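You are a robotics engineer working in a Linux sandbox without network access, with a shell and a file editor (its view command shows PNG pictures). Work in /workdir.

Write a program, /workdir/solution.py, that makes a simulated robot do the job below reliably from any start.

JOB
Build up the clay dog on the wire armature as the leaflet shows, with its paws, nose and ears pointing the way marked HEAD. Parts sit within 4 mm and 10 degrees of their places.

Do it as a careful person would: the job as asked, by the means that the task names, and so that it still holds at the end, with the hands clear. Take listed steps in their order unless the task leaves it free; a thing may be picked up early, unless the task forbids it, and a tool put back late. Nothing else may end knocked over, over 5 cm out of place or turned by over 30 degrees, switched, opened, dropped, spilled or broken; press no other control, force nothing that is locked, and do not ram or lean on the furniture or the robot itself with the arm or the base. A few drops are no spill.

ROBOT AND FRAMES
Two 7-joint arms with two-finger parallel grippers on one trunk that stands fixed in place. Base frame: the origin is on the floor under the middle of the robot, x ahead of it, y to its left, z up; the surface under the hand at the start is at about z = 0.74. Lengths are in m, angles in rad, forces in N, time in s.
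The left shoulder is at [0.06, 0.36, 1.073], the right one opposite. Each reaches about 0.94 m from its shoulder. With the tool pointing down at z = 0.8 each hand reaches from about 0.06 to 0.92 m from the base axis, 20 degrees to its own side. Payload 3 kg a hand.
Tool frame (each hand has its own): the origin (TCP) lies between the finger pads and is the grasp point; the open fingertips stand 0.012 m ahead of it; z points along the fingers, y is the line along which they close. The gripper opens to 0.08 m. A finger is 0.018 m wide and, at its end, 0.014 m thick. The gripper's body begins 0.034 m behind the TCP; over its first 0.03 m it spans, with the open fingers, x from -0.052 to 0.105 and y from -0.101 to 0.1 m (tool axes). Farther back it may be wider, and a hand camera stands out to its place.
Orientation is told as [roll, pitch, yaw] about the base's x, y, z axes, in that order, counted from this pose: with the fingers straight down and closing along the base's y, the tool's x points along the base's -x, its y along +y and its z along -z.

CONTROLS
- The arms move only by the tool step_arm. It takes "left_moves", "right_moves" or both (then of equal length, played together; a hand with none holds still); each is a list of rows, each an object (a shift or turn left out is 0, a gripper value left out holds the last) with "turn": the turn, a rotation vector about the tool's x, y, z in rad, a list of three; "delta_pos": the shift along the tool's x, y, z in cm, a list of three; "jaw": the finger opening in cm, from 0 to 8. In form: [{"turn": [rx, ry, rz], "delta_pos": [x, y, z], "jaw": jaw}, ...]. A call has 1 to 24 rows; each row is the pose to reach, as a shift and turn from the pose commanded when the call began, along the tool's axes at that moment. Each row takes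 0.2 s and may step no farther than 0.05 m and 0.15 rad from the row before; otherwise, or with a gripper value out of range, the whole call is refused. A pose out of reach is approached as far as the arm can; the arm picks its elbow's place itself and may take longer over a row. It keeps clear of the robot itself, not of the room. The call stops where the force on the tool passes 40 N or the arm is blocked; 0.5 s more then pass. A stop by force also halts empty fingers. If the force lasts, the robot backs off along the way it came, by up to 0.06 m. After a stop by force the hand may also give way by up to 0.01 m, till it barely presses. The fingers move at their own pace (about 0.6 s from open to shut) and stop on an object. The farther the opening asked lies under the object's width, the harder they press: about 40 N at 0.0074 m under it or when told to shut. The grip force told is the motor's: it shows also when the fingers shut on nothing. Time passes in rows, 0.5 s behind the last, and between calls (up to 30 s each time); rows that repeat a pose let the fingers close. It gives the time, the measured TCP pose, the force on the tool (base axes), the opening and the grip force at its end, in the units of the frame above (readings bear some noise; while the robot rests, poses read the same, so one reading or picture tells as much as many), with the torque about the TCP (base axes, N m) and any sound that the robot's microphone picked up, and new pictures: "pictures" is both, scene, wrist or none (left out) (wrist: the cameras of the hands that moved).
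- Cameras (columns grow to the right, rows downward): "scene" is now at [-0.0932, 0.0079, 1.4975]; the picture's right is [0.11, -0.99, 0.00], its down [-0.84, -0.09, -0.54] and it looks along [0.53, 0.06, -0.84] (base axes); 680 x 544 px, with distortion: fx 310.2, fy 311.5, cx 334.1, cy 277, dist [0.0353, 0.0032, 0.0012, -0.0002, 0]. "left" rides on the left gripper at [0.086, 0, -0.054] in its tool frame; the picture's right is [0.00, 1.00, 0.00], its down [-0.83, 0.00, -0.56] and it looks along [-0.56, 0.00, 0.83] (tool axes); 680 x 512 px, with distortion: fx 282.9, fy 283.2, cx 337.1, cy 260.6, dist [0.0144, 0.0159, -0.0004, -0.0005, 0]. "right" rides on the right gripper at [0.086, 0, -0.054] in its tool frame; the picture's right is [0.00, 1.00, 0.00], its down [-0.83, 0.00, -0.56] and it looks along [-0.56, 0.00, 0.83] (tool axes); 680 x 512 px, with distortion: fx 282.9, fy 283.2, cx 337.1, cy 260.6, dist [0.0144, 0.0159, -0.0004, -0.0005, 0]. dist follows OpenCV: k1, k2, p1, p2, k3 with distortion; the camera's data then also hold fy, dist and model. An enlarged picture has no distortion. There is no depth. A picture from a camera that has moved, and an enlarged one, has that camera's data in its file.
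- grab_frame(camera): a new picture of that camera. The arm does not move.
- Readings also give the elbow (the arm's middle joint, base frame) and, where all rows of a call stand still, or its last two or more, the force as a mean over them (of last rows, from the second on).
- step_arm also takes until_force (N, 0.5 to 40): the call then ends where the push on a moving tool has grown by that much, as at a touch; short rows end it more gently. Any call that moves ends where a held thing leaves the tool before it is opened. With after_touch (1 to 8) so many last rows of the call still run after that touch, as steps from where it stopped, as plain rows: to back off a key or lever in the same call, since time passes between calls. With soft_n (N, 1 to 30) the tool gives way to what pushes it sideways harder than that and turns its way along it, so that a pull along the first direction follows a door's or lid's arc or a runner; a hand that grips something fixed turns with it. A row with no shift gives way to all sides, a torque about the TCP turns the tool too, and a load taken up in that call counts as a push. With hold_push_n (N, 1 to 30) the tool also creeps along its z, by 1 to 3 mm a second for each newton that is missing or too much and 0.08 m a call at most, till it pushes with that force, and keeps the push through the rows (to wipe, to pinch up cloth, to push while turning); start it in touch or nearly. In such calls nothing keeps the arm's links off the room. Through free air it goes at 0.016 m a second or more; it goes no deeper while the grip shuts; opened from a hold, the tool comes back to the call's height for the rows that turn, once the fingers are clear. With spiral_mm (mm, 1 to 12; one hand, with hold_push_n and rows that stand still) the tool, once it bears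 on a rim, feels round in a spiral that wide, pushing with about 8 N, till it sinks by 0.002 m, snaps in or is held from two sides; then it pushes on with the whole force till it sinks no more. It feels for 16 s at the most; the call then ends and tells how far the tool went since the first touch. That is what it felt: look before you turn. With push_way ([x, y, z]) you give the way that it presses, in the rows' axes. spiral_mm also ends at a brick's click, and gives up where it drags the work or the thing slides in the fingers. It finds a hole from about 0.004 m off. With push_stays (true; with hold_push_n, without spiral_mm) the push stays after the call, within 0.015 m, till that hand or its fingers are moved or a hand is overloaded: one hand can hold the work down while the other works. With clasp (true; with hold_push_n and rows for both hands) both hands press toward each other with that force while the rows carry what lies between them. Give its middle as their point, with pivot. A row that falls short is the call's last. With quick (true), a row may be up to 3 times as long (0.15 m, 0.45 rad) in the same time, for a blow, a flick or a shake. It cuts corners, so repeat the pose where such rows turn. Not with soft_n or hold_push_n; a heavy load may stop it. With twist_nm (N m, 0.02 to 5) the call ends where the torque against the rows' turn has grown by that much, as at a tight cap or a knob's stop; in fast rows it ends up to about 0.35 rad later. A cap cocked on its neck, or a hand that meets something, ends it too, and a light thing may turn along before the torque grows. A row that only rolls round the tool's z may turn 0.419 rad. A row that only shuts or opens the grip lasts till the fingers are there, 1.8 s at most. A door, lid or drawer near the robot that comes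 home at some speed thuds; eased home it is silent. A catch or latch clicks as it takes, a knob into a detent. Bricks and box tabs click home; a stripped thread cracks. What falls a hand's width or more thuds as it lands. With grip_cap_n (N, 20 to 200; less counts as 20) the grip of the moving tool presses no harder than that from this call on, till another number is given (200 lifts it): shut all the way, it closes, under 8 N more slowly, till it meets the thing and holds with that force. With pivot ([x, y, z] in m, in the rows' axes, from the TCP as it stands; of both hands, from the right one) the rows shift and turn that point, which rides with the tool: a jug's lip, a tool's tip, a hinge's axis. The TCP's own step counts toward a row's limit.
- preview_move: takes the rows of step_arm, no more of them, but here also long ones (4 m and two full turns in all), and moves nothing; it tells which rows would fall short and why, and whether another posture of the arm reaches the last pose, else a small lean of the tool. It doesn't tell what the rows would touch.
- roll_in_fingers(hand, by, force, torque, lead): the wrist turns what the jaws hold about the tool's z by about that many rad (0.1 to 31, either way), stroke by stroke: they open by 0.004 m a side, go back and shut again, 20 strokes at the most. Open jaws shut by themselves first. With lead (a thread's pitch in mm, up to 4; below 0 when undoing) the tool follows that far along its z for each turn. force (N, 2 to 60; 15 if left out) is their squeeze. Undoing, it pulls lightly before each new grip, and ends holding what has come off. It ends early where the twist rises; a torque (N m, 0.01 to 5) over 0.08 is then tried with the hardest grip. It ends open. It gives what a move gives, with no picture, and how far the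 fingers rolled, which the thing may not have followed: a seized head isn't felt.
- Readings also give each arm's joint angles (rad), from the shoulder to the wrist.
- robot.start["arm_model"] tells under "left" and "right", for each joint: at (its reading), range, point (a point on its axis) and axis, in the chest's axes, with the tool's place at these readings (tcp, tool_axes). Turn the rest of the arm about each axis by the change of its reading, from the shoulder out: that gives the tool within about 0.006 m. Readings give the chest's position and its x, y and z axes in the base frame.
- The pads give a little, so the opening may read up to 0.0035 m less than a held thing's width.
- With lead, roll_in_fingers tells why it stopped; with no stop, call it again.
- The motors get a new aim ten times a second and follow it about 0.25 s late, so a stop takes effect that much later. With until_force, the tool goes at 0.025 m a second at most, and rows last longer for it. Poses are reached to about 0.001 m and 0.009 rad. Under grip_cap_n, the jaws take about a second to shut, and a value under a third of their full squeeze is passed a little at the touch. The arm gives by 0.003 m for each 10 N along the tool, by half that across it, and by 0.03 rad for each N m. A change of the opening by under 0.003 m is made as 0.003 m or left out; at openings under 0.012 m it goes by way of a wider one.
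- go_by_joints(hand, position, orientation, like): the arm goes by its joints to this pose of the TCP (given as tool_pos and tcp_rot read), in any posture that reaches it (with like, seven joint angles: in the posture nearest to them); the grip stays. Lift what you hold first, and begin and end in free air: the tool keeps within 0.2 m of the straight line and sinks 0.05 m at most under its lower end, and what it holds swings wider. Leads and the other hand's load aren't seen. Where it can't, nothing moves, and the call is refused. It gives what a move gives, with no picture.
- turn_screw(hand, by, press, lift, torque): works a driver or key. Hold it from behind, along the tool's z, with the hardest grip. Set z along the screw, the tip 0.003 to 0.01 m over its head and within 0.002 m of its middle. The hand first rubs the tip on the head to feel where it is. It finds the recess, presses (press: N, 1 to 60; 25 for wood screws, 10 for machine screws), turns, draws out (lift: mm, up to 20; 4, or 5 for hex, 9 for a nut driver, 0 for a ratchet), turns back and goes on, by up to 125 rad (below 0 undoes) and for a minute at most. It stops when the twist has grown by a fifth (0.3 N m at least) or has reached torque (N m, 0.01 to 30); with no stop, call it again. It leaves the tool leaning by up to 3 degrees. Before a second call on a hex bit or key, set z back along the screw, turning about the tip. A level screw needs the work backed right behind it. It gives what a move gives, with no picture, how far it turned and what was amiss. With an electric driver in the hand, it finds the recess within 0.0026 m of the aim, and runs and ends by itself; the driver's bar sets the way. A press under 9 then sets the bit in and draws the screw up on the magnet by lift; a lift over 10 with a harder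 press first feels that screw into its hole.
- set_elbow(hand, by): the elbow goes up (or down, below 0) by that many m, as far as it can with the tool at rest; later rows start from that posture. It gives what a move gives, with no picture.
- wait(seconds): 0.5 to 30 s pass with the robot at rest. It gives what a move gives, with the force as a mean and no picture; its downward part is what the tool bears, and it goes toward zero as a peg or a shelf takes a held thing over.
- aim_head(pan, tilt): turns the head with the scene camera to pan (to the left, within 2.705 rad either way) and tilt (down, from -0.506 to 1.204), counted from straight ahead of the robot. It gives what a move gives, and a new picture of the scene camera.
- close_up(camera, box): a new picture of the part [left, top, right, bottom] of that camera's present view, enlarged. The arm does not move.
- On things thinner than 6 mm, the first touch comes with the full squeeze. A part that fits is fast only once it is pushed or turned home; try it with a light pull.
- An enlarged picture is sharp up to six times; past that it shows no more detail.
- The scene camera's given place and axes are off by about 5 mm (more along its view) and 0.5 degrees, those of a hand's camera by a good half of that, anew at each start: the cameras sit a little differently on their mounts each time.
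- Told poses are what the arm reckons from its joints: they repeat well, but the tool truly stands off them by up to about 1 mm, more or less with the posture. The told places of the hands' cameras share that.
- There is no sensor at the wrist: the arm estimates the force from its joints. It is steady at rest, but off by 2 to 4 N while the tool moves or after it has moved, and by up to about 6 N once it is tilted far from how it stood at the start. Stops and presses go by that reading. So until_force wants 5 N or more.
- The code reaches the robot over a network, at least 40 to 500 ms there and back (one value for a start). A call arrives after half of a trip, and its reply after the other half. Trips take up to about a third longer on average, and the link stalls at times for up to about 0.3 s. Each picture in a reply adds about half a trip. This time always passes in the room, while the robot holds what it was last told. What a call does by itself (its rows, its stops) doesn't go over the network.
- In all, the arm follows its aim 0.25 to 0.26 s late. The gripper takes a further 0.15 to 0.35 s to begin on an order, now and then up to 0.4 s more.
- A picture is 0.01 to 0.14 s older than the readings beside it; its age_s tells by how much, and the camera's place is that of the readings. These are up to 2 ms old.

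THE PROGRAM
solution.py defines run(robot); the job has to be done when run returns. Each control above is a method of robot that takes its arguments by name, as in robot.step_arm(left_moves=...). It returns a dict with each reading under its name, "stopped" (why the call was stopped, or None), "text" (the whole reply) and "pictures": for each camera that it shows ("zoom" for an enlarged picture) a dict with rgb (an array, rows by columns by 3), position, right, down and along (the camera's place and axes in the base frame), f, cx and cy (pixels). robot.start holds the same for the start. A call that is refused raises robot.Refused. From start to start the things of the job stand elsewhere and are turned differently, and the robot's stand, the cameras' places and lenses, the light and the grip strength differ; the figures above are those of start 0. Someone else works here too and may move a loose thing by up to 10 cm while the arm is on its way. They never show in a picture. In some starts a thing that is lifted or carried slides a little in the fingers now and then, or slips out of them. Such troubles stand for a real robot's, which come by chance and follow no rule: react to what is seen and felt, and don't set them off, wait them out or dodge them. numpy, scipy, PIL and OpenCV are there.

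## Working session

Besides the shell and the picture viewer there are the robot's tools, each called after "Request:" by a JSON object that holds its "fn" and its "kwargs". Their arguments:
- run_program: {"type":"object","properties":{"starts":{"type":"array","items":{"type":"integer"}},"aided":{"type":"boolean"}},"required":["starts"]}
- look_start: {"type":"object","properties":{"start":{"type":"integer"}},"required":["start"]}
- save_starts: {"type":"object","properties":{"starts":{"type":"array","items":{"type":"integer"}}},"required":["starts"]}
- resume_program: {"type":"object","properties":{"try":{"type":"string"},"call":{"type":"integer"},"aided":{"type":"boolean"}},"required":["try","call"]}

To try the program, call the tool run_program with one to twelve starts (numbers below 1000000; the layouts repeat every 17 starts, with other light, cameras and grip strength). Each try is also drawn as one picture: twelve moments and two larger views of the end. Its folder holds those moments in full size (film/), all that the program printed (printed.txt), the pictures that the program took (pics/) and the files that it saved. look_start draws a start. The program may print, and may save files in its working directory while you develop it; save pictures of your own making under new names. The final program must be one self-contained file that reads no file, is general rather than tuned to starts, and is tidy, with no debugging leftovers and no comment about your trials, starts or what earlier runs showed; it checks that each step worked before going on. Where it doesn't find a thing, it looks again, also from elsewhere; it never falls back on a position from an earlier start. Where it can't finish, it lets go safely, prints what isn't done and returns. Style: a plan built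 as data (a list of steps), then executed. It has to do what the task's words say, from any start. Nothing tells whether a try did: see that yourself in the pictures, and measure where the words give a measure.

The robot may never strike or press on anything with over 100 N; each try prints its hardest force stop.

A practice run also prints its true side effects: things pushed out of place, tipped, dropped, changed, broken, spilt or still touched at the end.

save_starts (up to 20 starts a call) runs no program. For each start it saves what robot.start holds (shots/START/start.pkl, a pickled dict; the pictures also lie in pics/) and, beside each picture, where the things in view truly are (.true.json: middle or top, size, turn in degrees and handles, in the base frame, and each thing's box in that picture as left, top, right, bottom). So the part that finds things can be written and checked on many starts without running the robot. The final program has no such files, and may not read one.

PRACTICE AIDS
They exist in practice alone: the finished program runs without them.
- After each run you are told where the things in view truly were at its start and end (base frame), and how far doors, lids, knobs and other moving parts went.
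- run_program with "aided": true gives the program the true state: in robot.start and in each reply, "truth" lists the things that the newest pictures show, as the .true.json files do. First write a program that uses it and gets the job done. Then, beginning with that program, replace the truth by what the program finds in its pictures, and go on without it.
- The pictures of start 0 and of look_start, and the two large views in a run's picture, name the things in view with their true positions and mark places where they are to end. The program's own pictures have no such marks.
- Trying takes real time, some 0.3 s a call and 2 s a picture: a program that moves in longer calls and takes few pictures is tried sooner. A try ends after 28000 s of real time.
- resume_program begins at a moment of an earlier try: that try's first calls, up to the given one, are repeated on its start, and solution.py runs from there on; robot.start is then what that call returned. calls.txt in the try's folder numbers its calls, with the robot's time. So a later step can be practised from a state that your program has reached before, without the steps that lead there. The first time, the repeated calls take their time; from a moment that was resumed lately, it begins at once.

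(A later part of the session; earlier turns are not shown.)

```bash
cd /workdir; ls; wc -l src/*.py dev/dog.py; cat src/a_head.py
```

```text
dev
dev.txt
pics
runs
shots
solution.py
src
start0
v
   265 src/a_head.py
   119 src/c_shape.py
    97 src/d_picture.py
   107 src/e_armature.py
   151 src/e_fit.py
   172 src/f_scene.py
   204 src/k_plan.py
   171 src/m_robot.py
   330 src/p_build.py
     4 src/z_dev.py
  1766 dev/dog.py
  3386 total
"""Builds the clay dog on its wire armature.

The hand cameras map the table, find the armature and tell each clay part by its outline. For each
step of PLAN a grip is sought that is free both where the part lies and at its seat; if there is
none, the part is first set down in a better way. The other hand's camera then measures how the part
sits in the fingers, the part is lowered onto its wire or peg, and its place is checked in pictures.

Lengths are in metres and angles in radians, unless noted. The armature's frame lies in the middle
of the board's top, with x toward HEAD. A part's frame lies between its holes on its underside, with
the armature's axes once the part is in place.
"""
from collections import namedtuple
from contextlib import contextmanager, suppress
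from functools import cached_property, lru_cache
from itertools import product

import cv2
import numpy as np
from scipy import ndimage
from scipy.spatial import ConvexHull, cKDTree
from scipy.spatial.transform import Rotation

# The leaflet. Seats and the top of the wire or peg are in mm in the armature's frame; "on" names the
# part whose pegs carry this one. A part that "spins" may be put on any way round and turned afterwards.
Step = namedtuple("Step", "part seats peg_top on spins", defaults=[None, False])
PLAN = [
    Step("front paw", [(55, 14.5, 0), (55, -14.5, 0)], 139),
    Step("hind paw", [(-68, 14.5, 0), (-68, -14.5, 0)], 139),
    Step("upper foreleg", [(55, 14.5, 51.8), (55, -14.5, 51.8)], 139),
    Step("thigh", [(-68, 14.5, 54.1), (-68, -14.5, 54.1)], 139),
    Step("rump", [(-68, 0, 104.2)], 139),
    Step("breast", [(55, 0, 100.5)], 139),
    Step("ribcage", [(2, 0, 94.3)], 124),
    Step("back strip", [(-13.8, 0.5, 152.4)], 160, "ribcage"),
    Step("tail", [(-79.6, 0, 151.8)], 165.5, "rump"),
    Step("neck", [(63, 0, 152.3)], 172, "breast"),
    Step("head", [(74, 0, 196.4)], 212, "neck", spins=True),
    Step("ear", [(70.7, 10.5, 225.6), (70.7, -10.5, 225.6)], 234.2, "head", spins=True),
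]

# Moves are sought with ever more leeway: the highest cost, the height above its seat from which a part
# may slide down by itself, and how often it may be set down on the table first.
LEEWAYS = [(9, 0.02, 1), (14, 0.02, 3), (24, 0.06, 3)]

# The workplace.
TABLE, MAT_TOP, BOARD_TOP, TALLEST = 0.740, 0.752, 0.768, 1.07
AREA = np.array([[0.14, -0.62], [0.98, 0.62]])
BOARD = np.array([[0.125, 0.055, 0], [-0.125, 0.055, 0], [-0.125, -0.055, 0], [0.125, -0.055, 0]])
WIRES = np.array([[0.055, 0.0145, 0], [0.055, -0.0145, 0], [-0.068, 0.0145, 0], [-0.068, -0.0145, 0]])
WIRE_TOP = 0.139
POST = np.array([0.002, 0, 0])
POST_BLOCKS = [(0.004, 0.004, 0, 0.091), (0.013, 0.01, 0.091, 0.094), (0.003, 0.003, 0.094, 0.124)]
TRAVEL = 1.19                           # height of the tool for long moves and for most pictures
PARK_AT = np.array([0.36, 0.62, TRAVEL])
SHOW_AT = np.array([0.43, 0, 1.17])     # where a held part is shown to the other hand's camera

# The robot. The hand is a set of boxes in the tool frame: low corner, high corner, and the finger
# (-1 or 1) that the box moves with.
SIDE = {"left": 1, "right": -1}
OTHER = {"left": "right", "right": "left"}
HAND = [
    ((-0.009, 0, -0.008), (0.009, 0.015, 0.012), 1),
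    ((-0.009, -0.015, -0.008), (0.009, 0, 0.012), -1),
    ((-0.0105, 0.003, -0.034), (0.0105, 0.027, -0.008), 1),
    ((-0.0105, -0.027, -0.034), (0.0105, -0.003, -0.008), -1),
    ((-0.021, -0.102, -0.06), (0.021, 0.102, -0.033), 0),
    ((-0.032, -0.104, -0.125), (0.032, 0.104, -0.06), 0),
    ((-0.052, -0.016, -0.078), (-0.03, 0.016, -0.042), 0),
    ((0.068, -0.014, -0.081), (0.106, 0.014, -0.046), 0),
    ((0.02, -0.006, -0.095), (0.08, 0.006, -0.072), 0),
    ((-0.048, -0.088, -0.16), (0.048, 0.088, -0.1), 0),
]
POINTING_DOWN = np.diag([-1.0, 1.0, -1.0])
CAMERA_AT = np.array([0.0865, 0, -0.054])
CAMERA_AXES = np.array([[0, 1, 0], [-0.8271, 0, -0.5622], [-0.5622, 0, 0.8271]]).T
FULL_OPEN = 0.08
GRIP_FORCE = 25
UP = np.array([0.0, 0.0, 1.0])


# ---------------------------------------------------------------------------------------- geometry

def pose(rotation=np.eye(3), position=np.zeros(3)):
    rotation, position = np.asarray(rotation), np.asarray(position)
    result = np.zeros(np.broadcast_shapes(rotation.shape[:-2], position.shape[:-1]) + (4, 4))
    result[..., :3, :3], result[..., :3, 3], result[..., 3, 3] = rotation, position, 1
    return result


def inverse(frame):
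    back = np.swapaxes(frame[..., :3, :3], -1, -2)
    return pose(back, -(back @ frame[..., :3, 3:])[..., 0])


def apply(frame, points):
    if frame.ndim == 2:
        return points @ frame[:3, :3].T + frame[:3, 3]
    return points @ np.swapaxes(frame[:, :3, :3], 1, 2) + frame[:, None, :3, 3]


def turn(vector):
    return Rotation.from_rotvec(vector).as_matrix()


def turn_z(angle):
    return turn(np.multiply.outer(angle, UP))


def turn_vector(rotation):
    return Rotation.from_matrix(rotation).as_rotvec()


def heading(frame):
    return np.arctan2(frame[1, 0] - frame[0, 1], frame[0, 0] + frame[1, 1])


def raised(frame, height):
    return pose(position=np.multiply.outer(height, UP)) @ frame


def unit(vectors):
    return vectors / (np.linalg.norm(vectors, axis=-1, keepdims=True) + 1e-15)


def circle(count):
    angles = 2 * np.pi * np.arange(count) / count
    return np.c_[np.cos(angles), np.sin(angles)]


def sphere(count):
    """Directions spread evenly, the first one straight up."""
    heights, angles = np.linspace(1, -1, count), 2.39996 * np.arange(count)
    return np.c_[np.sqrt(1 - heights ** 2)[:, None] * np.c_[np.cos(angles), np.sin(angles)], heights]


def righting(ways):
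    """The least rotations that make these directions point up."""
    axes = unit(np.cross(ways, UP) + [1e-9, 0, 0])
    return turn(axes * np.arccos(np.clip(ways[..., 2:], -1, 1)))


def grid(*axes):
    return np.stack(np.meshgrid(*axes, indexing="ij"), -1)


def thinned(points, spacing):
    """Indices of one point in each cube of that size."""
    return np.unique(np.floor(points / spacing).astype(int) @ [1 << 40, 1 << 20, 1], return_index=True)[1]


def facing(azimuth, tilt=0.0):
    """Tool axes with the camera looking toward the azimuth and the fingers tilted that way."""
    return turn_z(azimuth) @ turn([0, -tilt, 0]) @ POINTING_DOWN


def between(start, goal, step, angle=0.13):
    """Evenly spaced poses on the straight way from start to goal, the goal included."""
    spin, shift = turn_vector(start[:3, :3].T @ goal[:3, :3]), goal[:3, 3] - start[:3, 3]
    count = int(max(np.linalg.norm(shift) / step, np.linalg.norm(spin) / angle)) + 1
    shares = np.arange(1, count + 1)[:, None] / count
    return pose(start[:3, :3] @ turn(shares * spin), start[:3, 3] + shares * shift)


def hand_boxes(opening):
    return np.array([[low, high] + np.array([0, side * opening / 2, 0]) for low, high, side in HAND])


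def hidden(points, eye, tool, opening, margin=0.0015):
    """Which of the points a hand hides from the eye."""
    boxes, local = hand_boxes(opening), apply(inverse(tool), points)
    way = apply(inverse(tool), eye) - local + 1e-12
    first, second = (boxes[:, None, 0] - margin - local) / way, (boxes[:, None, 1] + margin - local) / way
    enter, leave = np.minimum(first, second).max(2), np.maximum(first, second).min(2)
    return ((enter < leave) & (leave > 0) & (enter < 1)).any(0)


class Arm:
    """The kinematics of one arm, for many postures at once."""

    REST = np.array([0, 0, 0, 2.2, 0, 1.0, -0.8])
    WEIGHT = np.array([0.3, 0.1, 1, 0.05, 1, 0.3, 0.1])

    def __init__(self, start, hand):
        model, self.side = start["arm_model"][hand], SIDE[hand]
        chest = pose(np.transpose(start["chest axes"]), start["chest position"])
        self.zero, (self.low, self.high) = np.array(model["at"]), np.transpose(model["range"])
        self.points = apply(chest, np.array(model["point"]))
        self.axes = unit(np.array(model["axis"]) @ chest[:3, :3].T)
        self.cross = np.cross(np.eye(3), self.axes[:, None])
        self.tool = chest @ pose(turn(turn_vector(np.transpose(model["tool_axes"]))), model["tcp"])

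    def forward(self, joints):
        """The tool's poses, and a point on each joint's axis with that axis."""
        angles = (joints - self.zero)[..., None, None]
        turns = np.eye(3) + np.sin(angles) * self.cross + (1 - np.cos(angles)) * (self.cross @ self.cross)
        rotation, shift, points, axes = np.eye(3)[None], np.zeros((len(joints), 3)), [], []
        for joint in range(7):
            points.append(rotation @ self.points[joint] + shift)
            rotation = rotation @ turns[:, joint]
            axes.append(rotation @ self.axes[joint])
            shift = points[-1] - rotation @ self.points[joint]
        return pose(rotation, shift) @ self.tool, np.stack(points, 1), np.stack(axes, 1)

    def strain(self, joints):
        """How awkward postures are (far from rest, near a limit, wrist straight), and the gradient."""
        over = np.maximum(joints - self.high + 0.45, 0) - np.maximum(self.low + 0.45 - joints, 0)
        over[:, 5] -= np.maximum(0.5 - joints[:, 5], 0)
        away = joints - self.REST
        return (self.WEIGHT * away ** 2 + 20 * over ** 2).sum(1), self.WEIGHT * away + 20 * over

    def solve(self, goals, joints, rounds=50, ease=0.25):
        """Postures that reach the goals, sought from the given ones, and their strain (inf: not reached)."""
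        for left in range(rounds, 0, -1):
            tool, points, axes = self.forward(joints)
            spin = turn_vector(goals[:, :3, :3] @ np.swapaxes(tool[:, :3, :3], 1, 2))
            error = np.hstack([goals[:, :3, 3] - tool[:, :3, 3], 0.3 * spin])[..., None]
            rates = np.concatenate([np.cross(axes, tool[:, None, :3, 3] - points), 0.3 * axes], 2)
            jacobian = np.swapaxes(rates, 1, 2)
            wish = -np.clip(self.strain(joints)[1] * ease * (left > 8), -0.15, 0.15)[..., None]
            rest = np.linalg.solve(jacobian @ rates + 2e-4 * np.eye(6), error - jacobian @ wish)
            change = (wish + rates @ rest)[..., 0]
            change *= np.minimum(1, 0.4 / (np.abs(change).max(1, keepdims=True) + 1e-9))
            joints = np.clip(joints + change, self.low + 0.06, self.high - 0.06)
        return joints, np.where(np.linalg.norm(error, axis=(1, 2)) < 1e-3, self.strain(joints)[0], np.inf)

    def best(self, goals):
        """The easiest posture for each goal, and its strain."""
        seeds = self.REST + np.outer([-1.8, 0, 1.8], np.eye(7)[6])
        joints, strain = self.solve(np.repeat(goals, 3, 0), np.tile(seeds, (len(goals), 1)))
        pick = 3 * np.arange(len(goals)) + strain.reshape(-1, 3).argmin(1)
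        return joints[pick], strain[pick]

    def balls(self, joints):
        """Centres and radii of balls that enclose the wrist and the forearm, which bulges inward."""
        tool, points, axes = self.forward(joints)
        wrist, flange, up = points[:, 5], points[:, 6], -tool[:, :3, 2]
        back, inward = self.side * axes[:, 4], -self.side * axes[:, 5]
        centres = [flange + 0.05 * up, flange + 0.12 * up, wrist, wrist + 0.075 * inward,
                   wrist + 0.08 * (back + inward), wrist + 0.16 * back + 0.05 * inward, wrist + 0.24 * back,
                   wrist + 0.32 * back]
        return np.stack(centres, 1), np.array([0.06, 0.06, 0.07, 0.075, 0.07, 0.08, 0.085, 0.085])

    @cached_property
    def parked(self):
        return self.best(pose(facing(0), [PARK_AT * [1, self.side, 1]]))[0][0]

    def cramped(self, joints):
        """Whether postures bring the hand or the forearm near a pedestal or near the other, parked arm."""
        def with_hand(postures):
            (centres, radii), tool = self.balls(postures), self.forward(postures)[0]
            hand = apply(tool, np.array([[0, -0.05, -0.08], [0, 0.05, -0.08], [0.06, 0, -0.06], [0, 0, -0.02]]))
            return np.hstack([centres, hand]), np.r_[radii, [0.07] * 4]
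        (centres, radii), (parked, sizes) = with_hand(joints), with_hand(self.parked[None])
        pedestal = self.points[0] + np.outer([-0.24, -0.12, 0], UP)
        others = np.vstack([pedestal, np.vstack([pedestal, parked[0]]) * [1, -1, 1]])
        sizes = np.r_[[0.085] * 3, [0.12] * 3, sizes + 0.02]
        return (np.linalg.norm(centres[:, :, None] - others, axis=3) < radii[:, None] + sizes).any((1, 2))

    def above(self, goals):
        """Poses at travel height over the goals, drawn in or out to where the arm reaches well."""
        tops = raised(goals, TRAVEL - goals[:, 2, 3])
        out = tops[:, :2, 3] - 0.2 * tops[:, :2, 2] - self.points[0, :2]
        radius = np.linalg.norm(out, axis=1, keepdims=True)
        tops[:, :2, 3] += out * (np.clip(radius, 0.36, 0.64) / radius - 1)
        return tops
```

```bash
cd /workdir; cat src/k_plan.py
```

```text
# ------------------------------------------------------------------------------------ choosing grips

Move = namedtuple("Move", "cost grip width opening start goal hand joints", defaults=[None, None])


def hand_skin(boxes, spacing):
    """Rows of: a point on the hand, the normal there, and the way that it moves as the fingers open."""
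    rows = []
    for low, high, finger in boxes:
        lines = [np.linspace(start, end, int((end - start) / spacing) + 2) for start, end in zip(low, high)]
        for axis in range(3):
            for side, level in ((-1, low[axis]), (1, high[axis])):
                face = grid(*lines[:axis], [level], *lines[axis + 1:]).reshape(-1, 3)
                rows.append(np.c_[face, np.tile([*side * np.eye(3)[axis], 0, finger / 2, 0], (len(face), 1))])
    return np.vstack(rows)


FINGER_SKIN, BODY_SKIN = hand_skin(HAND[:4], 0.004), hand_skin(HAND[4:], 0.009)
ROUGH_SKIN = np.vstack([FINGER_SKIN[::5], BODY_SKIN[::11]])
TOOL_AXES = np.concatenate([
    (turn_z(np.radians(np.arange(0, 360, step)))[:, None] @ turn([np.radians(roll), 0, 0])
     @ turn(np.outer(np.radians(np.arange(0, 360, 15)), [0, 1, 0])) @ POINTING_DOWN).reshape(-1, 3, 3)
    for roll, step in [(0, 7.5)] + [(side * roll, 15) for roll in range(15, 90, 15) for side in (-1, 1)]])


@lru_cache(maxsize=4000)
def contacts(shape, index):
    """The best grips on a part with these tool axes: tool poses in its frame, widths and costs."""
    axes = TOOL_AXES[index]
    (x, y, z), normals = ((shape.skin - shape.centre) @ axes).T, shape.normals @ axes
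    across, along = np.arange(x.min(), x.max(), 0.003), z.min() + np.arange(-0.006, 0.029, 0.003)
    pad_middles, means, overhang, cover = grid(across, along + 0.002), [], [], 0
    for side in (1, -1):
        on = side * normals[:, 1] > -0.1
        in_line, ahead = np.abs(x[on] - across[:, None]) < 0.009, z[on, None] - along
        weights = in_line * np.exp(side * y[on] / 0.0005)
        values = np.stack([np.ones(len(x)), side * y, x, z, x ** 2 + z ** 2, *normals.T[::2]])[:, None, on]
        on_pad = (np.abs(ahead - 0.002) < 0.01).astype(float)
        sums, cover = (weights * values) @ on_pad + 1e-90, cover + in_line * np.abs(normals[on, 1]) @ on_pad / 250
        means.append(np.moveaxis(sums[1:] / sums[0], 0, 2))
        overhang.append(0.0005 * np.log((weights @ (ahead < -0.008) + 1e-90) / sums[0]))
    means = np.array(means)
    depth, spot = means[..., 0], means[..., 1:3]
    width = depth.sum(0) + 0.001
    slope = np.linalg.norm(means[..., 4:], axis=-1).max(0)
    skew = np.linalg.norm(spot[0] - spot[1], axis=-1) / width.clip(0.005)
    patch = np.sqrt(np.abs(means[..., 3] - (spot ** 2).sum(-1))).mean(0)
    off_pad = np.abs(spot.mean(0) - pad_middles).max(-1) / 0.0095
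    lever = np.linalg.norm(spot.mean(0), axis=-1)
    cost = 10 * slope ** 2 + 15 * skew ** 2 + 2 * np.exp(-patch / 0.004) + 2 * off_pad ** 4 + 1.2e6 * shape.volume * lever
    cost += 150 * (width - 0.058).clip(0) + 2.5 * (1 - np.minimum(cover, 1)) ** 2
    usable = (slope < 0.5) & (skew < 0.35) & (off_pad < 0.9) & (width > 0.008) & (width < 0.072)
    usable &= np.max(overhang, 0) < 0.002
    points = np.dstack([pad_middles[..., 0], (depth[0] - depth[1]) / 2, pad_middles[..., 1] - 0.002])[usable]
    return points @ axes.T + shape.centre, width[usable], cost[usable]


class Place:
    """A pose of a part among other things, to which the hand comes straight down.

    Where the hand cannot come low enough, the part may be let go up to "drop" above that pose. At a seat,
    the wire or peg enters when the part is still "entry" above it. Tool poses like the shunned ones,
    with which an attempt has failed, are avoided."""

    MARGINS = {0.0045: 0, 0.003: 0.7, 0.0015: 2.2}

    def __init__(self, shape, frame, relief, shunned=(), drop=0.0, entry=0.0):
        self.shape, self.frame, self.relief, self.drop, self.entry = shape, frame, relief, drop, entry
        self.shunned = [tool[:3, :3] for tool in shunned
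                        if np.linalg.norm(tool[:3, 3] - apply(frame, shape.centre)) < shape.radius + 0.02]

    @cached_property
    def own(self):
        return Relief.level(0).plus(apply(self.frame, self.shape.skin))

    def awkwardness(self, axes):
        """The cost of the hand's lean here, for tool axes in the part's frame."""
        axes = self.frame[:3, :3] @ axes
        _, roll, upright = axes[:, 2].T
        cost = 3 * (1 + upright) + 20 * roll ** 2
        for other in self.shunned:
            cost += 4 * ((axes * other).sum((1, 2)) > 2.85)
        return np.where((upright < -0.47) & (np.abs(roll) < 0.43), cost, np.inf)

    def covered(self):
        """Whether something lies on the part."""
        skin = apply(self.frame, self.shape.skin)
        return (self.relief.at(skin) > np.maximum(skin[:, 2] + 0.004, MAT_TOP + 0.01)).mean() > 0.05

    def lift(self, relief, skin, axes, points, openings):
        """How much higher the hand would have to be for its skin to clear the relief by 2 mm."""
        rotation = self.frame[:3, :3] @ axes
        skin = skin[skin[:, 3:6] @ rotation[2] < -0.01]
        spots = apply(self.frame, points)[:, None] + skin[:, :3] @ rotation.T
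        spots += openings[:, None, None] * (skin[:, 6:] @ rotation.T)
        return ((relief.at(spots) - spots[..., 2]).max(1) + 0.002).clip(0)

    def judge(self, axes, points, widths, drop):
        """For grips with the same tool axes: their cost here, the opening needed and the drop."""
        result = np.tile([np.inf, 0, 0], (len(points), 1))
        needed = np.maximum(self.lift(self.relief.widened(0.0015), FINGER_SKIN, axes, points, widths),
                            self.lift(self.relief.widened(0.006), BODY_SKIN, axes, points, widths))
        live = (needed <= drop) & (self.lift(self.own.widened(0.003), BODY_SKIN, axes, points, widths) == 0)
        for margin, penalty in self.MARGINS.items():
            for extra in (0.003, 0.011):
                chosen = np.flatnonzero(live & (result[:, 0] > penalty + 250 * needed))
                openings = np.minimum(widths[chosen] + 2 * margin + extra, FULL_OPEN)
                fingers = (FINGER_SKIN, axes, points[chosen], openings)
                drops = np.maximum(needed[chosen], self.lift(self.relief.widened(margin), *fingers))
                costs = penalty + 250 * drops
                better = (drops <= drop) & (costs < result[chosen, 0])
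                better &= self.lift(self.own.widened(margin), *fingers) == 0
                result[chosen[better]] = np.c_[costs, openings, drops][better]
        return result.T

    def postures(self, arm, grips):
        """For each grip the posture at travel height from which the arm comes down, and the cost."""
        tools = self.frame @ grips
        joints, strain = arm.best(tools)
        strain[self.relief.touches(*arm.balls(joints)) | arm.cramped(joints)] = np.inf
        for goals in np.swapaxes(way_up(arm, tools), 0, 1):
            before = joints
            joints, there = arm.solve(goals, joints, 30, ease=0.1)
            smooth = (np.abs(joints - before).max(1) < 1.5) & ~arm.cramped(joints)
            strain = np.where(smooth, np.maximum(strain, there), np.inf)
        return joints, np.where(strain < 4.5, 0.5 * strain, np.inf)


class Anywhere(Place):
    """A way of lying on a bare table, at a spot that is still to be chosen."""

    BARE = Relief.level(TABLE)

    def __init__(self, shape, rotation, drop):
        super().__init__(shape, shape.resting(rotation, np.r_[AREA.mean(0), TABLE]), self.BARE, drop=drop)

    def postures(self, arm, grips):
        return np.zeros((len(grips), 7)), np.zeros(len(grips))


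def find_move(arms, start, goal, limit):
    """The cheapest move of a part from one place to the other; None if none costs less than the limit."""
    leans = start.awkwardness(TOOL_AXES) + goal.awkwardness(TOOL_AXES)
    best = None
    for batch in np.array_split(np.argsort(leans), len(leans) // 120):
        moves = []
        for index in batch[leans[batch] + 2 < limit]:
            axes, (points, widths, costs) = TOOL_AXES[index], contacts(start.shape, index)
            costs = costs + leans[index]
            least = costs.copy()
            for place, drop in ((goal, goal.drop), (start, 0)):
                drops = place.lift(place.relief.widened(0.0015), ROUGH_SKIN, axes, points, widths)
                least += np.where(drops <= drop, 250 * drops, np.inf)
            kept = np.argsort(least)[:min(20, (least + 1 < limit).sum())]
            if len(kept):
                points, widths = points[kept], widths[kept]
                here, openings, _ = start.judge(axes, points, widths, 0)
                costs = costs[kept] + here + goal.judge(axes, points, widths, goal.drop)[0]
                pick = costs.argmin()
                if costs[pick] + 0.5 < limit:
                    moves.append(Move(costs[pick], pose(axes, points[pick]), widths[pick], openings[pick], start, goal))
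        for hand, arm in arms.items() if moves else ():
            grips = np.array([move.grip for move in moves])
            joints, costs = start.postures(arm, grips)
            costs += goal.postures(arm, grips)[1] + [move.cost for move in moves]
            pick = costs.argmin()
            if costs[pick] < limit:
                limit, best = costs[pick], moves[pick]._replace(cost=costs[pick], hand=hand, joints=joints[pick])
    return best


def cheapest_move(arms, starts, goals, limit):
    best = None
    for start, goal in product(starts, goals):
        best = find_move(arms, start, goal, best.cost if best else limit) or best
    return best


def find_staging(arms, start, goals, spots, limit, depth=1):
    """A move that sets a part down on a free spot, such that one of the goals can be reached after it
    is set down at most "depth" times. Without goals any way of lying will do."""
    shape = start.shape
    trials = {Anywhere(shape, rest, min(0.02 * firmness, 0.012)): max(1 / firmness - 4, 0) for rest, firmness in shape.rests}
    firsts = {trial: find_move(arms, start, trial, limit - wobble) for trial, wobble in trials.items()}
    for remaining in range(depth, 0, -1):
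        onward = {trial: cheapest_move(arms, [trial], goals, limit) for trial, wobble in trials.items()
                  if firsts[trial] or remaining > 1 and not wobble}
        ways = {trial: firsts[trial].cost + trials[trial] + (move.cost if move else 0)
                for trial, move in onward.items() if firsts[trial] and (move or not goals)}
        for trial in sorted(ways, key=ways.get)[:3]:
            rest, side = trial.frame[:3, :3], SIDE[firsts[trial].hand]
            for index, spot in enumerate(sorted(spots, key=lambda spot: side * spot[1] < -0.2)):
                for angle in heading(start.frame @ pose(rest.T)) + (np.array([0, 2, 1, 3]) + index / 2) * np.pi / 2:
                    stage = Place(shape, shape.resting(turn_z(angle) @ rest, spot), start.relief, drop=trial.drop)
                    move = find_move(arms, start, stage, limit)
                    if move and (not goals or cheapest_move(arms, [stage], goals, limit)):
                        return move
        goals = [trial for trial, move in onward.items() if move]
        trials = {trial: wobble for trial, wobble in trials.items() if trial not in goals}
        if not goals:
            break
    return None
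```

```bash
cd /workdir; cat src/m_robot.py src/p_build.py
```

```text
# ------------------------------------------------------------------------------------------ motion

class Trouble(Exception):
    """An attempt has failed in a way that another attempt may mend."""


class Unfinished(Exception):
    """The job cannot be carried on."""


class Body:
    """Moves the arms and takes pictures."""

    def __init__(self, robot):
        self.robot, self.reading = robot, robot.start
        self.arms = {hand: Arm(robot.start, hand) for hand in SIDE}
        self.cameras = {hand: Camera(robot.start["pictures"][hand]) for hand in SIDE}
        self.parked = set()

    def tool(self, hand):
        rotation = Rotation.from_euler("xyz", self.reading[hand + "_tcp_rot"]).as_matrix()
        return pose(rotation @ POINTING_DOWN, self.reading[hand + "_tool_pos"])

    def opening(self, hand):
        return self.reading[hand + "_grip_width"]

    def holds(self, hand):
        return self.opening(hand) > 0.004 and self.reading[hand + "_grip_force"] > 5

    def joints(self, hand):
        return np.array(self.reading[hand + "_joint angles"])

    def wait(self, seconds=0.5):
        self.reading = self.robot.wait(seconds=seconds)

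    def slide(self, hand, *goals, step=0.04, jaw=None, **options):
        """Moves in straight lines through the goals. Gives the reason for a stop, or None."""
        self.parked.discard(hand)
        corners = (self.tool(hand),) + goals
        way = np.concatenate([between(start, goal, step) for start, goal in zip(corners, goals)])
        for first in range(0, len(way), 22):
            rows = [{"turn": turn_vector(row[:3, :3]).tolist(), "delta_pos": (100 * row[:3, 3]).tolist()}
                    for row in inverse(self.tool(hand)) @ way[first:first + 22]]
            if jaw is not None:
                rows[0]["jaw"] = 100 * float(min(jaw, FULL_OPEN))
            self.reading = self.robot.step_arm(**{hand + "_moves": rows}, **options)
            if self.reading["stopped"]:
                return self.reading["stopped"]
        return None

    def reach(self, hand, *goals, **options):
        """Slides through the goals, and makes sure that the last one is reached."""
        for way in (goals, goals[-1:]):
            stopped = self.slide(hand, *way, **options)
            miss = inverse(goals[-1]) @ self.tool(hand)
            if stopped:
                break
            if np.linalg.norm(miss[:3, 3]) < 0.002 and np.linalg.norm(turn_vector(miss[:3, :3])) < 0.02:
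                return
        raise Trouble(f"the {hand} hand did not get there: {stopped or 'out of reach'}")

    def come_down(self, hand, joints, tool, height, **options):
        """Goes by way of a posture at travel height to that height over a pose."""
        self.travel(hand, joints)
        clear, goal = way_up(self.arms[hand], tool[None])[0, 0], raised(tool, height)
        self.reach(hand, *([clear] if clear[2, 3] > goal[2, 3] else []), goal, **options)

    def set_jaw(self, hand, opening):
        row = {"jaw": 100 * float(min(opening, FULL_OPEN))}
        self.reading = self.robot.step_arm(**{hand + "_moves": [row]}, grip_cap_n=GRIP_FORCE)
        self.wait()

    def rise(self, hand):
        """Goes straight up until the hand is clear of all that stands on the table."""
        tool = self.tool(hand)
        if tool[2, 3] < TRAVEL - 0.03:
            return self.slide(hand, *way_up(self.arms[hand], tool[None])[0])
        return None

    def swing(self, hand, joints):
        """Goes by the joints to a posture at travel height, if need be by way of easier ones."""
        self.parked.discard(hand)
        arm = self.arms[hand]
        home = arm.best(pose(facing(0), [[0.5, 0.3 * SIDE[hand], TRAVEL + 0.05]]))[0][0]
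        stops = [np.r_[home[:6], end[6]] for end in (self.joints(hand), joints)]
        for route in ([joints], [home, joints], stops + [(stops[1] + joints) / 2, joints]):
            try:
                for stop in route:
                    goal = arm.forward(stop[None])[0][0]
                    angles = Rotation.from_matrix(goal[:3, :3] @ POINTING_DOWN).as_euler("xyz")
                    self.reading = self.robot.go_by_joints(hand=hand, position=goal[:3, 3].tolist(),
                                                           orientation=angles.tolist(), like=stop.tolist())
                    if self.reading["stopped"]:
                        raise Trouble(f"the {hand} arm was stopped on its way: {self.reading['stopped']}")
                return
            except self.robot.Refused:
                continue
        raise Trouble(f"the {hand} arm found no way")

    def park(self, hand):
        if hand not in self.parked:
            self.rise(hand)
            self.swing(hand, self.arms[hand].parked)
            self.parked.add(hand)

    def travel(self, hand, joints):
        """Takes one arm to a posture at travel height, with the other out of the way."""
        self.rise(hand)
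        self.park(OTHER[hand])
        self.swing(hand, joints)

    def picture(self, hand, target, radius, fingers=False):
        """An enlarged picture of a ball around the target; the fingers are left out unless asked for."""
        camera, tool = self.cameras[hand], self.tool(hand)
        box = camera.box(apply(inverse(tool), target), radius, fingers)
        shot = self.robot.close_up(camera=hand, box=box)["pictures"]["zoom"]
        return Picture(shot, camera, (tool, self.opening(hand)) if fingers else None)

    def viewpoints(self, target, count, relief, elevations=(42, 55, 75)):
        """Hands and postures at travel height that see the target from directions far apart."""
        options = []
        for hand, arm in self.arms.items():
            tools, ways = [], []
            for elevation in np.radians(elevations):
                for azimuth in np.radians(np.arange(0, 360, 30)):
                    axes = facing(azimuth, max(np.radians(52) - elevation, 0))
                    offset = axes @ CAMERA_AT
                    way = np.array([np.cos(azimuth), np.sin(azimuth), -np.tan(elevation)])
                    eye = target + way * (TRAVEL + offset[2] - target[2]) / way[2]
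                    within = 0.2 < (eye - offset)[0] < 0.78 and abs(eye[1]) < 0.66
                    if within and not (relief and relief.hides(target, eye)):
                        tools.append(pose(axes, eye - offset))
                        ways.append(unit(way))
            if tools:
                joints, strain = arm.best(np.array(tools))
                strain[arm.cramped(joints)] = np.inf
                options += [(hand, *option) for option in zip(joints, strain, ways) if option[1] < 4]
        chosen = []
        while options and len(chosen) < count:
            def merit(option):
                hand, _, strain, way = option
                apart = min([np.linalg.norm(way - other[3]) for other in chosen], default=1)
                new_hand = bool(chosen) and all(hand != other[0] for other in chosen)
                return apart + 0.5 * way[2] - 0.06 * strain - 0.12 * new_hand
            chosen.append(options.pop(int(np.argmax([merit(option) for option in options]))))
        return [(hand, joints) for hand, joints, _, _ in chosen]

    def look(self, targets, radius, count, relief=None, **options):
        """Pictures of each target from several sides, taken along a short round."""
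        views = [(*view, target) for target in targets
                 for view in self.viewpoints(target, count, relief, **options)]
        pictures = []
        while views:
            effort = [np.abs(joints - self.joints(hand)).max() + 9 * (hand in self.parked)
                      for hand, joints, _ in views]
            hand, joints, target = views.pop(int(np.argmin(effort)))
            try:
                self.travel(hand, joints)
            except Trouble:
                continue
            self.wait()
            pictures.append(self.picture(hand, target, radius))
        return pictures


def way_up(arm, tools):
    """For each tool pose the corners of its way to travel height: straight up, then over to the top."""
    clear = raised(tools, np.maximum(1.1 - tools[:, 2, 3], 0.02))
    return np.stack([clear, arm.above(tools)], 1)


# -------------------------------------------------------------------------------------------- work

class Builder:
    """Carries out the steps of the plan."""

    ATTEMPTS = 12
    SEARCH = np.c_[np.vstack([[0, 0], 0.002 * circle(6)]), np.zeros(7)]

    def __init__(self, robot):
        self.body = Body(robot)
        self.shapes = {name: Shape(name) for name in MODELS}
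        self.scene = None
        self.offsets = {hand: np.zeros(3) for hand in SIDE}
        self.shunned = []

    # Looking.

    def overview(self, **options):
        rows = [[np.array([x, y, MAT_TOP]) for y in (-0.4, -0.14, 0.14, 0.4)] for x in (0.34, 0.64, 0.88)]
        return self.body.look(rows[0] + rows[1], 0.24, 4, **options) + self.body.look(rows[2], 0.24, 1, **options)

    def map_table(self):
        for elevations in ((42, 55, 75), (48, 65, 85)):
            pictures = self.overview(elevations=elevations)
            for camera in self.body.cameras.values():
                camera.learn_colour([picture for picture in pictures if picture.camera is camera] or pictures)
            armature = find_armature(pictures)
            if armature is not None:
                break
        else:
            raise Unfinished("the armature was not found")
        self.scene = Scene(pictures, armature, self.shapes)
        near = {hand: self.near_views(hand) for hand in SIDE}
        self.scene.armature = fit_armature(pictures + sum(near.values(), []), armature, (0.004, 0.002, 0.002))[0]
        for hand, views in near.items():
            self.offsets[hand] = sum(picture.shift for picture in views) / (len(views) + 1) * np.array([1, 1, 0])
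        self.scene.survey(pictures, AREA[0] + 0.03, AREA[1] - 0.03)

    def near_views(self, hand):
        """Pictures of the armature from close by, which also show by how much this arm errs there."""
        body, relief = self.body, self.scene.relief()
        place = Place(None, raised(self.scene.armature, 0.06), relief)
        axes = facing(np.arange(6) * np.pi / 3 + np.pi / 6)
        views = pose(axes, axes @ (-0.24 * CAMERA_AXES[:, 2] - CAMERA_AT))
        pictures = []
        for view, joints, cost in zip(views, *place.postures(body.arms[hand], views)):
            blocked = place.lift(relief.widened(0.015), BODY_SKIN, view[:3, :3], view[None, :3, 3], np.zeros(1))
            if cost < 2 and not blocked:
                with suppress(Trouble):
                    body.come_down(hand, joints, place.frame @ view, 0)
                    body.wait()
                    pictures.append(body.picture(hand, place.frame[:3, 3], 0.11))
        return pictures

    def look_around(self, spot, reach, views=5):
        pictures = self.body.look([spot], reach + 0.025, views, self.scene.relief())
        self.scene.survey(pictures, spot[:2] - reach, spot[:2] + reach)
        return pictures

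    def find(self, name):
        """The loose parts of that name, seen from close by. If one is not where it was, the search widens."""
        def known():
            return [part for part in self.scene.loose if part.shape.name == name]
        expected = sum(len(step.seats) for step in PLAN if step.part == name)
        expected -= sum(part.shape.name == name for part in self.scene.built)
        for search in range(4):
            spots, found = [part.centre for part in known()], []
            for spot in spots:
                pictures = self.look_around(spot, 0.06)
                for part in known():
                    if np.abs(part.centre - spot)[:2].max() < 0.06:
                        views = best_views(pictures, part.skin)
                        found.append(best_fit(part.shape, views, spun(part.shape, part.frame)))
                        self.scene.loose[self.scene.loose.index(part)] = found[-1]
            found = [part for part in known() if part in found]
            if len(found) >= expected or found and search >= 2:
                return found
            if search == 0 and spots:
                for spot in spots:
                    self.look_around(spot, 0.15, 6)
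            if search < 3 and (search or len(known()) < expected):
                pictures = self.overview(elevations=np.array([42, 55, 75]) + 4 * search)
                self.scene.survey(pictures, AREA[0] + 0.03, AREA[1] - 0.03)
        raise Unfinished(f"the {name} was not found")

    def measure(self, hand, shape, grip):
        """Shows the held part to the other hand's camera from three sides. Gives the true grip."""
        body, other = self.body, OTHER[hand]
        shown = body.arms[hand].best(pose(facing(0), [SHOW_AT]))[0][0]
        axes = facing(SIDE[hand] * np.pi / 2, np.radians(60))
        stand = pose(axes, [SHOW_AT - 0.02 * UP - axes @ (0.235 * CAMERA_AXES[:, 2] + CAMERA_AT)])
        postures = [np.r_[shown[:6], roll] for roll in (-2.9, -0.8, 1.3)]
        postures = postures if body.joints(hand)[6] < -0.8 else postures[::-1]
        body.travel(hand, postures[0])
        body.swing(other, body.arms[other].best(stand)[0][0])
        pictures, held = [], inverse(grip)
        for posture in postures:
            if pictures:
                body.swing(hand, posture)
            body.wait()
            tool = body.tool(hand)
            pictures.append(body.picture(other, apply(tool @ held, shape.centre), shape.radius + 0.015))
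            pictures[-1].holder, pictures[-1].screen = tool, (tool, body.opening(hand))
        part = best_fit(shape, pictures, spun(shape, held))
        if part.match < 0.7:
            pivots = pose(turn(np.outer([0, -0.3, 0.3, -0.7, 0.7], [0, 1, 0]))) @ held
            slid = best_fit(shape, pictures, pivots, reaches=(0.012, 0.012, 0.008, 0.005, 0.003, 0.002, 0.001))
            part = max(part, slid, key=lambda fit: fit.match)
        note("measure", shape.name, hand, six(held, part.frame), round(part.match, 2))
        if part.match < 0.5:
            raise Trouble(f"the {shape.name} is not seen in the fingers")
        return inverse(part.frame)

    def inspect(self, step, frame):
        """Where a part is that has been let go at this pose on the armature; None if it is not there."""
        scene, shape = self.scene, self.shapes[step.part]
        centre = apply(frame, shape.centre)
        pictures = self.body.look([centre], shape.radius + 0.02, 6, scene.relief(), elevations=(24, 33, 42, 55, 75))
        for picture in pictures:
            scene.mark_blind(picture, centre)
        turned = frame @ pose(turn_z(np.radians([0, -15, 15, -35, 35])))
        part = best_fit(shape, pictures, turned, reaches=(0.003, 0.002, 0.0015, 0.001, 0.001),
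                        spread=(0.02, 0.02, 0.2, 0.0015, 0.0015, 0.0015), on_clay=not step.on)
        note("inspect", shape.name, six(frame, part.frame), round(part.match, 2))
        return part if part.match > 0.25 and all(is_there(part, picture) for picture in pictures) else None

    # Choosing.

    def seats(self, step):
        """The seats of a step that are still empty. Those on another part's pegs follow that part."""
        base = self.scene.armature
        if step.on:
            carrier = next(part for part in self.scene.built if part.shape.name == step.on)
            meant = np.array(next(other for other in PLAN if other.part == step.on).seats[0]) / 1000
            base = carrier.frame @ pose(position=-meant)
        angle = np.clip(heading(inverse(self.scene.armature) @ base), -0.05, 0.05)
        return [pose(turn_z(angle) @ self.scene.armature[:3, :3], spot) for spot in apply(base, np.array(step.seats) / 1000)
                if not any(part.shape.name == step.part and np.linalg.norm(part.frame[:3, 3] - spot) < 0.01
                           for part in self.scene.built)]

    def choose(self, step, parts):
        """The next move: to a seat if a good grip allows it, else to the table to make room for one.

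        Of a pair, one that does not stand upright goes first, while both seats are still free."""
        scene, arms, shape = self.scene, self.body.arms, self.shapes[step.part]
        starts = [Place(shape, part.frame, scene.relief(part), self.shunned) for part in parts]
        starts = [start for start in starts if not start.covered()]
        lying = [start for start in starts if start.frame[2, 2] < 0.7]
        relief, entry = scene.relief(), step.peg_top / 1000 - step.seats[0][2] / 1000
        for group, (limit, drop, depth) in product(filter(None, [lying, starts]), LEEWAYS):
            goals, turned = ([Place(shape, seat @ pose(turn_z(angle)), relief, self.shunned, min(drop, entry / 3), entry)
                              for angle in np.radians(angles) for seat in self.seats(step)]
                             for angles in ([0], [40, -40, 80, -80, 120, -120, 160, -160] * step.spins))
            move = cheapest_move(arms, group, goals, limit)
            for start in group:
                move = move or find_staging(arms, start, goals, scene.free_spots(start), limit, depth)
            for goal in turned:
                move = move or cheapest_move(arms, group, [goal], limit)
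            if move:
                return move
        distances = [min(cKDTree(part.skin).query(other.skin[::10])[0].min() for part in parts)
                     for other in scene.loose]
        for distance, other in sorted(zip(distances, scene.loose), key=lambda pair: pair[0]):
            if distance < 0.07 and other not in parts:
                start = Place(other.shape, other.frame, scene.relief(other), self.shunned)
                move = not start.covered() and find_staging(arms, start, [], scene.free_spots(start), 16)
                if move:
                    return move
        raise Trouble(f"no grip was found on the {parts[0].shape.name}")

    # Handling.

    def aim(self, hand, tool):
        return pose(position=-self.offsets[hand]) @ tool

    @contextmanager
    def trying(self, tool):
        """Remembers a tool pose as one to avoid if trouble arises with it."""
        try:
            yield tool
        except Trouble:
            self.shunned.append(tool)
            raise

    def grasp(self, move):
        body, hand, shape = self.body, move.hand, move.start.shape
        part = Part(shape, move.start.frame)
        with self.trying(self.aim(hand, part.frame @ move.grip)) as tool:
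            body.come_down(hand, move.joints, tool, 0.1, jaw=move.opening)
            picture = body.picture(hand, part.centre, shape.radius + 0.02, fingers=True)
            self.scene.mark_blind(picture)
            if not is_there(part, picture):
                raise Trouble(f"the {shape.name} is no longer where it was")
            body.reach(hand, raised(tool, 0.015), until_force=8)
            body.reach(hand, tool, step=0.004, until_force=8)
            body.set_jaw(hand, 0)
            note("grasp", round(1e3 * move.width, 1), round(1e3 * body.opening(hand), 1), six(tool, body.tool(hand)))
            if abs(body.opening(hand) - move.width + 0.001) > 0.006:
                body.set_jaw(hand, move.opening)
                raise Trouble(f"the fingers missed the {shape.name}")

    def lower(self, hand, goal, grip):
        """Lowers the held part to the goal, feeling for the wire or peg if there is one."""
        body, entry = self.body, goal.entry
        width, leeway = np.array([body.opening(hand) + 0.001]), goal.drop + 0.003
        cost, opening, drop = goal.judge(grip[:3, :3], grip[None, :3, 3], width, leeway)[:, 0]
        joints, strain = goal.postures(body.arms[hand], grip[None])
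        if cost + strain[0] == np.inf:
            raise Trouble(f"the {goal.shape.name} sits badly in the fingers")
        with self.trying(self.aim(hand, goal.frame @ grip)) as tool:
            body.come_down(hand, joints[0], tool, entry + 0.02)
            for shift in self.SEARCH:
                line = pose(position=shift) @ tool
                body.reach(hand, raised(line, entry + 0.004), step=0.01)
                note(" hover", six(raised(line, entry + 0.004), body.tool(hand)))
                stopped = body.slide(hand, raised(line, max(entry - 0.009, drop - 0.001)), step=0.002, until_force=7)
                height = body.tool(hand)[2, 3] - tool[2, 3]
                note(" peck", round(1e3 * (entry - height), 1), stopped and stopped[:40], body.reading[hand + "_wrist_force"])
                if not body.holds(hand):
                    raise Trouble(f"the {goal.shape.name} slipped")
                if not entry or height < entry - 0.004:
                    break
                body.reach(hand, raised(body.tool(hand), 0.004), step=0.01)
            else:
                return False
            if entry - 0.009 > drop - 0.001:
                stopped = body.slide(hand, raised(line, drop - 0.001), step=0.005, until_force=10)
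                note(" down", round(1e3 * drop), six(raised(line, drop - 0.001), body.tool(hand)), stopped and stopped[:40], body.reading[hand + "_wrist_force"])
        self.let_go(hand, opening)
        return True

    def let_go(self, hand, opening):
        self.body.set_jaw(hand, opening)
        self.body.slide(hand, raised(self.body.tool(hand), 0.03), step=0.01)
        self.body.rise(hand)

    def put_back(self, move):
        """Sets a part that is still in the fingers down where it was taken."""
        body, hand = self.body, move.hand
        if body.holds(hand):
            tool = self.aim(hand, move.start.frame @ move.grip)
            with suppress(Trouble):
                body.come_down(hand, move.joints, tool, 0.06)
                body.slide(hand, tool, step=0.004, until_force=6)
        self.let_go(hand, move.opening + 0.004)

    def carry(self, move):
        body, hand, shape = self.body, move.hand, move.start.shape
        self.grasp(move)
        try:
            body.slide(hand, raised(body.tool(hand), 0.03), step=0.015) or body.rise(hand)
            grip = move.grip
            for _ in range(3):
                if not body.holds(hand):
                    raise Trouble(f"the {shape.name} slipped")
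                grip = self.measure(hand, shape, grip)
                if self.lower(hand, move.goal, grip):
                    return
            raise Trouble(f"the {shape.name} does not go on")
        except Trouble:
            self.put_back(move)
            raise

    def straighten(self, step, part):
        """Turns a part on its wire or peg until it points the right way. Gives where it is then."""
        scene = self.scene
        for _ in range(7):
            error = heading(inverse(scene.armature) @ part.frame)
            if abs(error) < np.radians(5):
                break
            start, goal = (Place(part.shape, part.frame @ pose(turn_z(angle)), scene.relief(), self.shunned)
                           for angle in (0, np.clip(-error, -1, 1)))
            move = find_move(self.body.arms, start, goal, 20)
            if move is None:
                break
            with suppress(Trouble):
                self.grasp(move)
                self.body.slide(move.hand, self.aim(move.hand, goal.frame @ move.grip), until_force=10)
            self.let_go(move.hand, move.opening)
            part = self.inspect(step, goal.frame) or part
        return part

    def attempt(self, step):
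        """Makes one move toward a step of the plan."""
        scene, move = self.scene, self.choose(step, self.find(step.part))
        shape, frame = move.goal.shape, move.goal.frame
        note("move", shape.name, "seat" if move.goal.entry else "stage", move)
        self.carry(move)
        scene.loose = [part for part in scene.loose if part.frame is not move.start.frame]
        if not move.goal.entry:
            scene.loose.append(Part(shape, frame))
            return
        part = self.inspect(step, frame)
        if part is None:
            raise Trouble(f"the {shape.name} is not seen on its seat")
        scene.built.append(self.straighten(step, part))

    def build(self, step):
        for _ in range(self.ATTEMPTS * len(step.seats)):
            try:
                self.attempt(step)
            except Trouble as trouble:
                print(f"Trying again, as {trouble}.")
            if not self.seats(step):
                return
        raise Unfinished(f"the {step.part} could not be put on")

    def withdraw(self):
        for hand in SIDE:
            with suppress(Trouble):
                self.body.rise(hand)
        for hand in SIDE:
            with suppress(Trouble):
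                self.body.park(hand)


def run(robot):
    builder, steps = Builder(robot), list(PLAN)
    try:
        builder.withdraw()
        builder.map_table()
        while steps:
            builder.build(steps[0])
            steps.pop(0)
        print("The dog is built.")
    except Unfinished as reason:
        print(f"Stopped, as {reason}. Not done: {', '.join(step.part for step in steps)}.")
    builder.withdraw()
```

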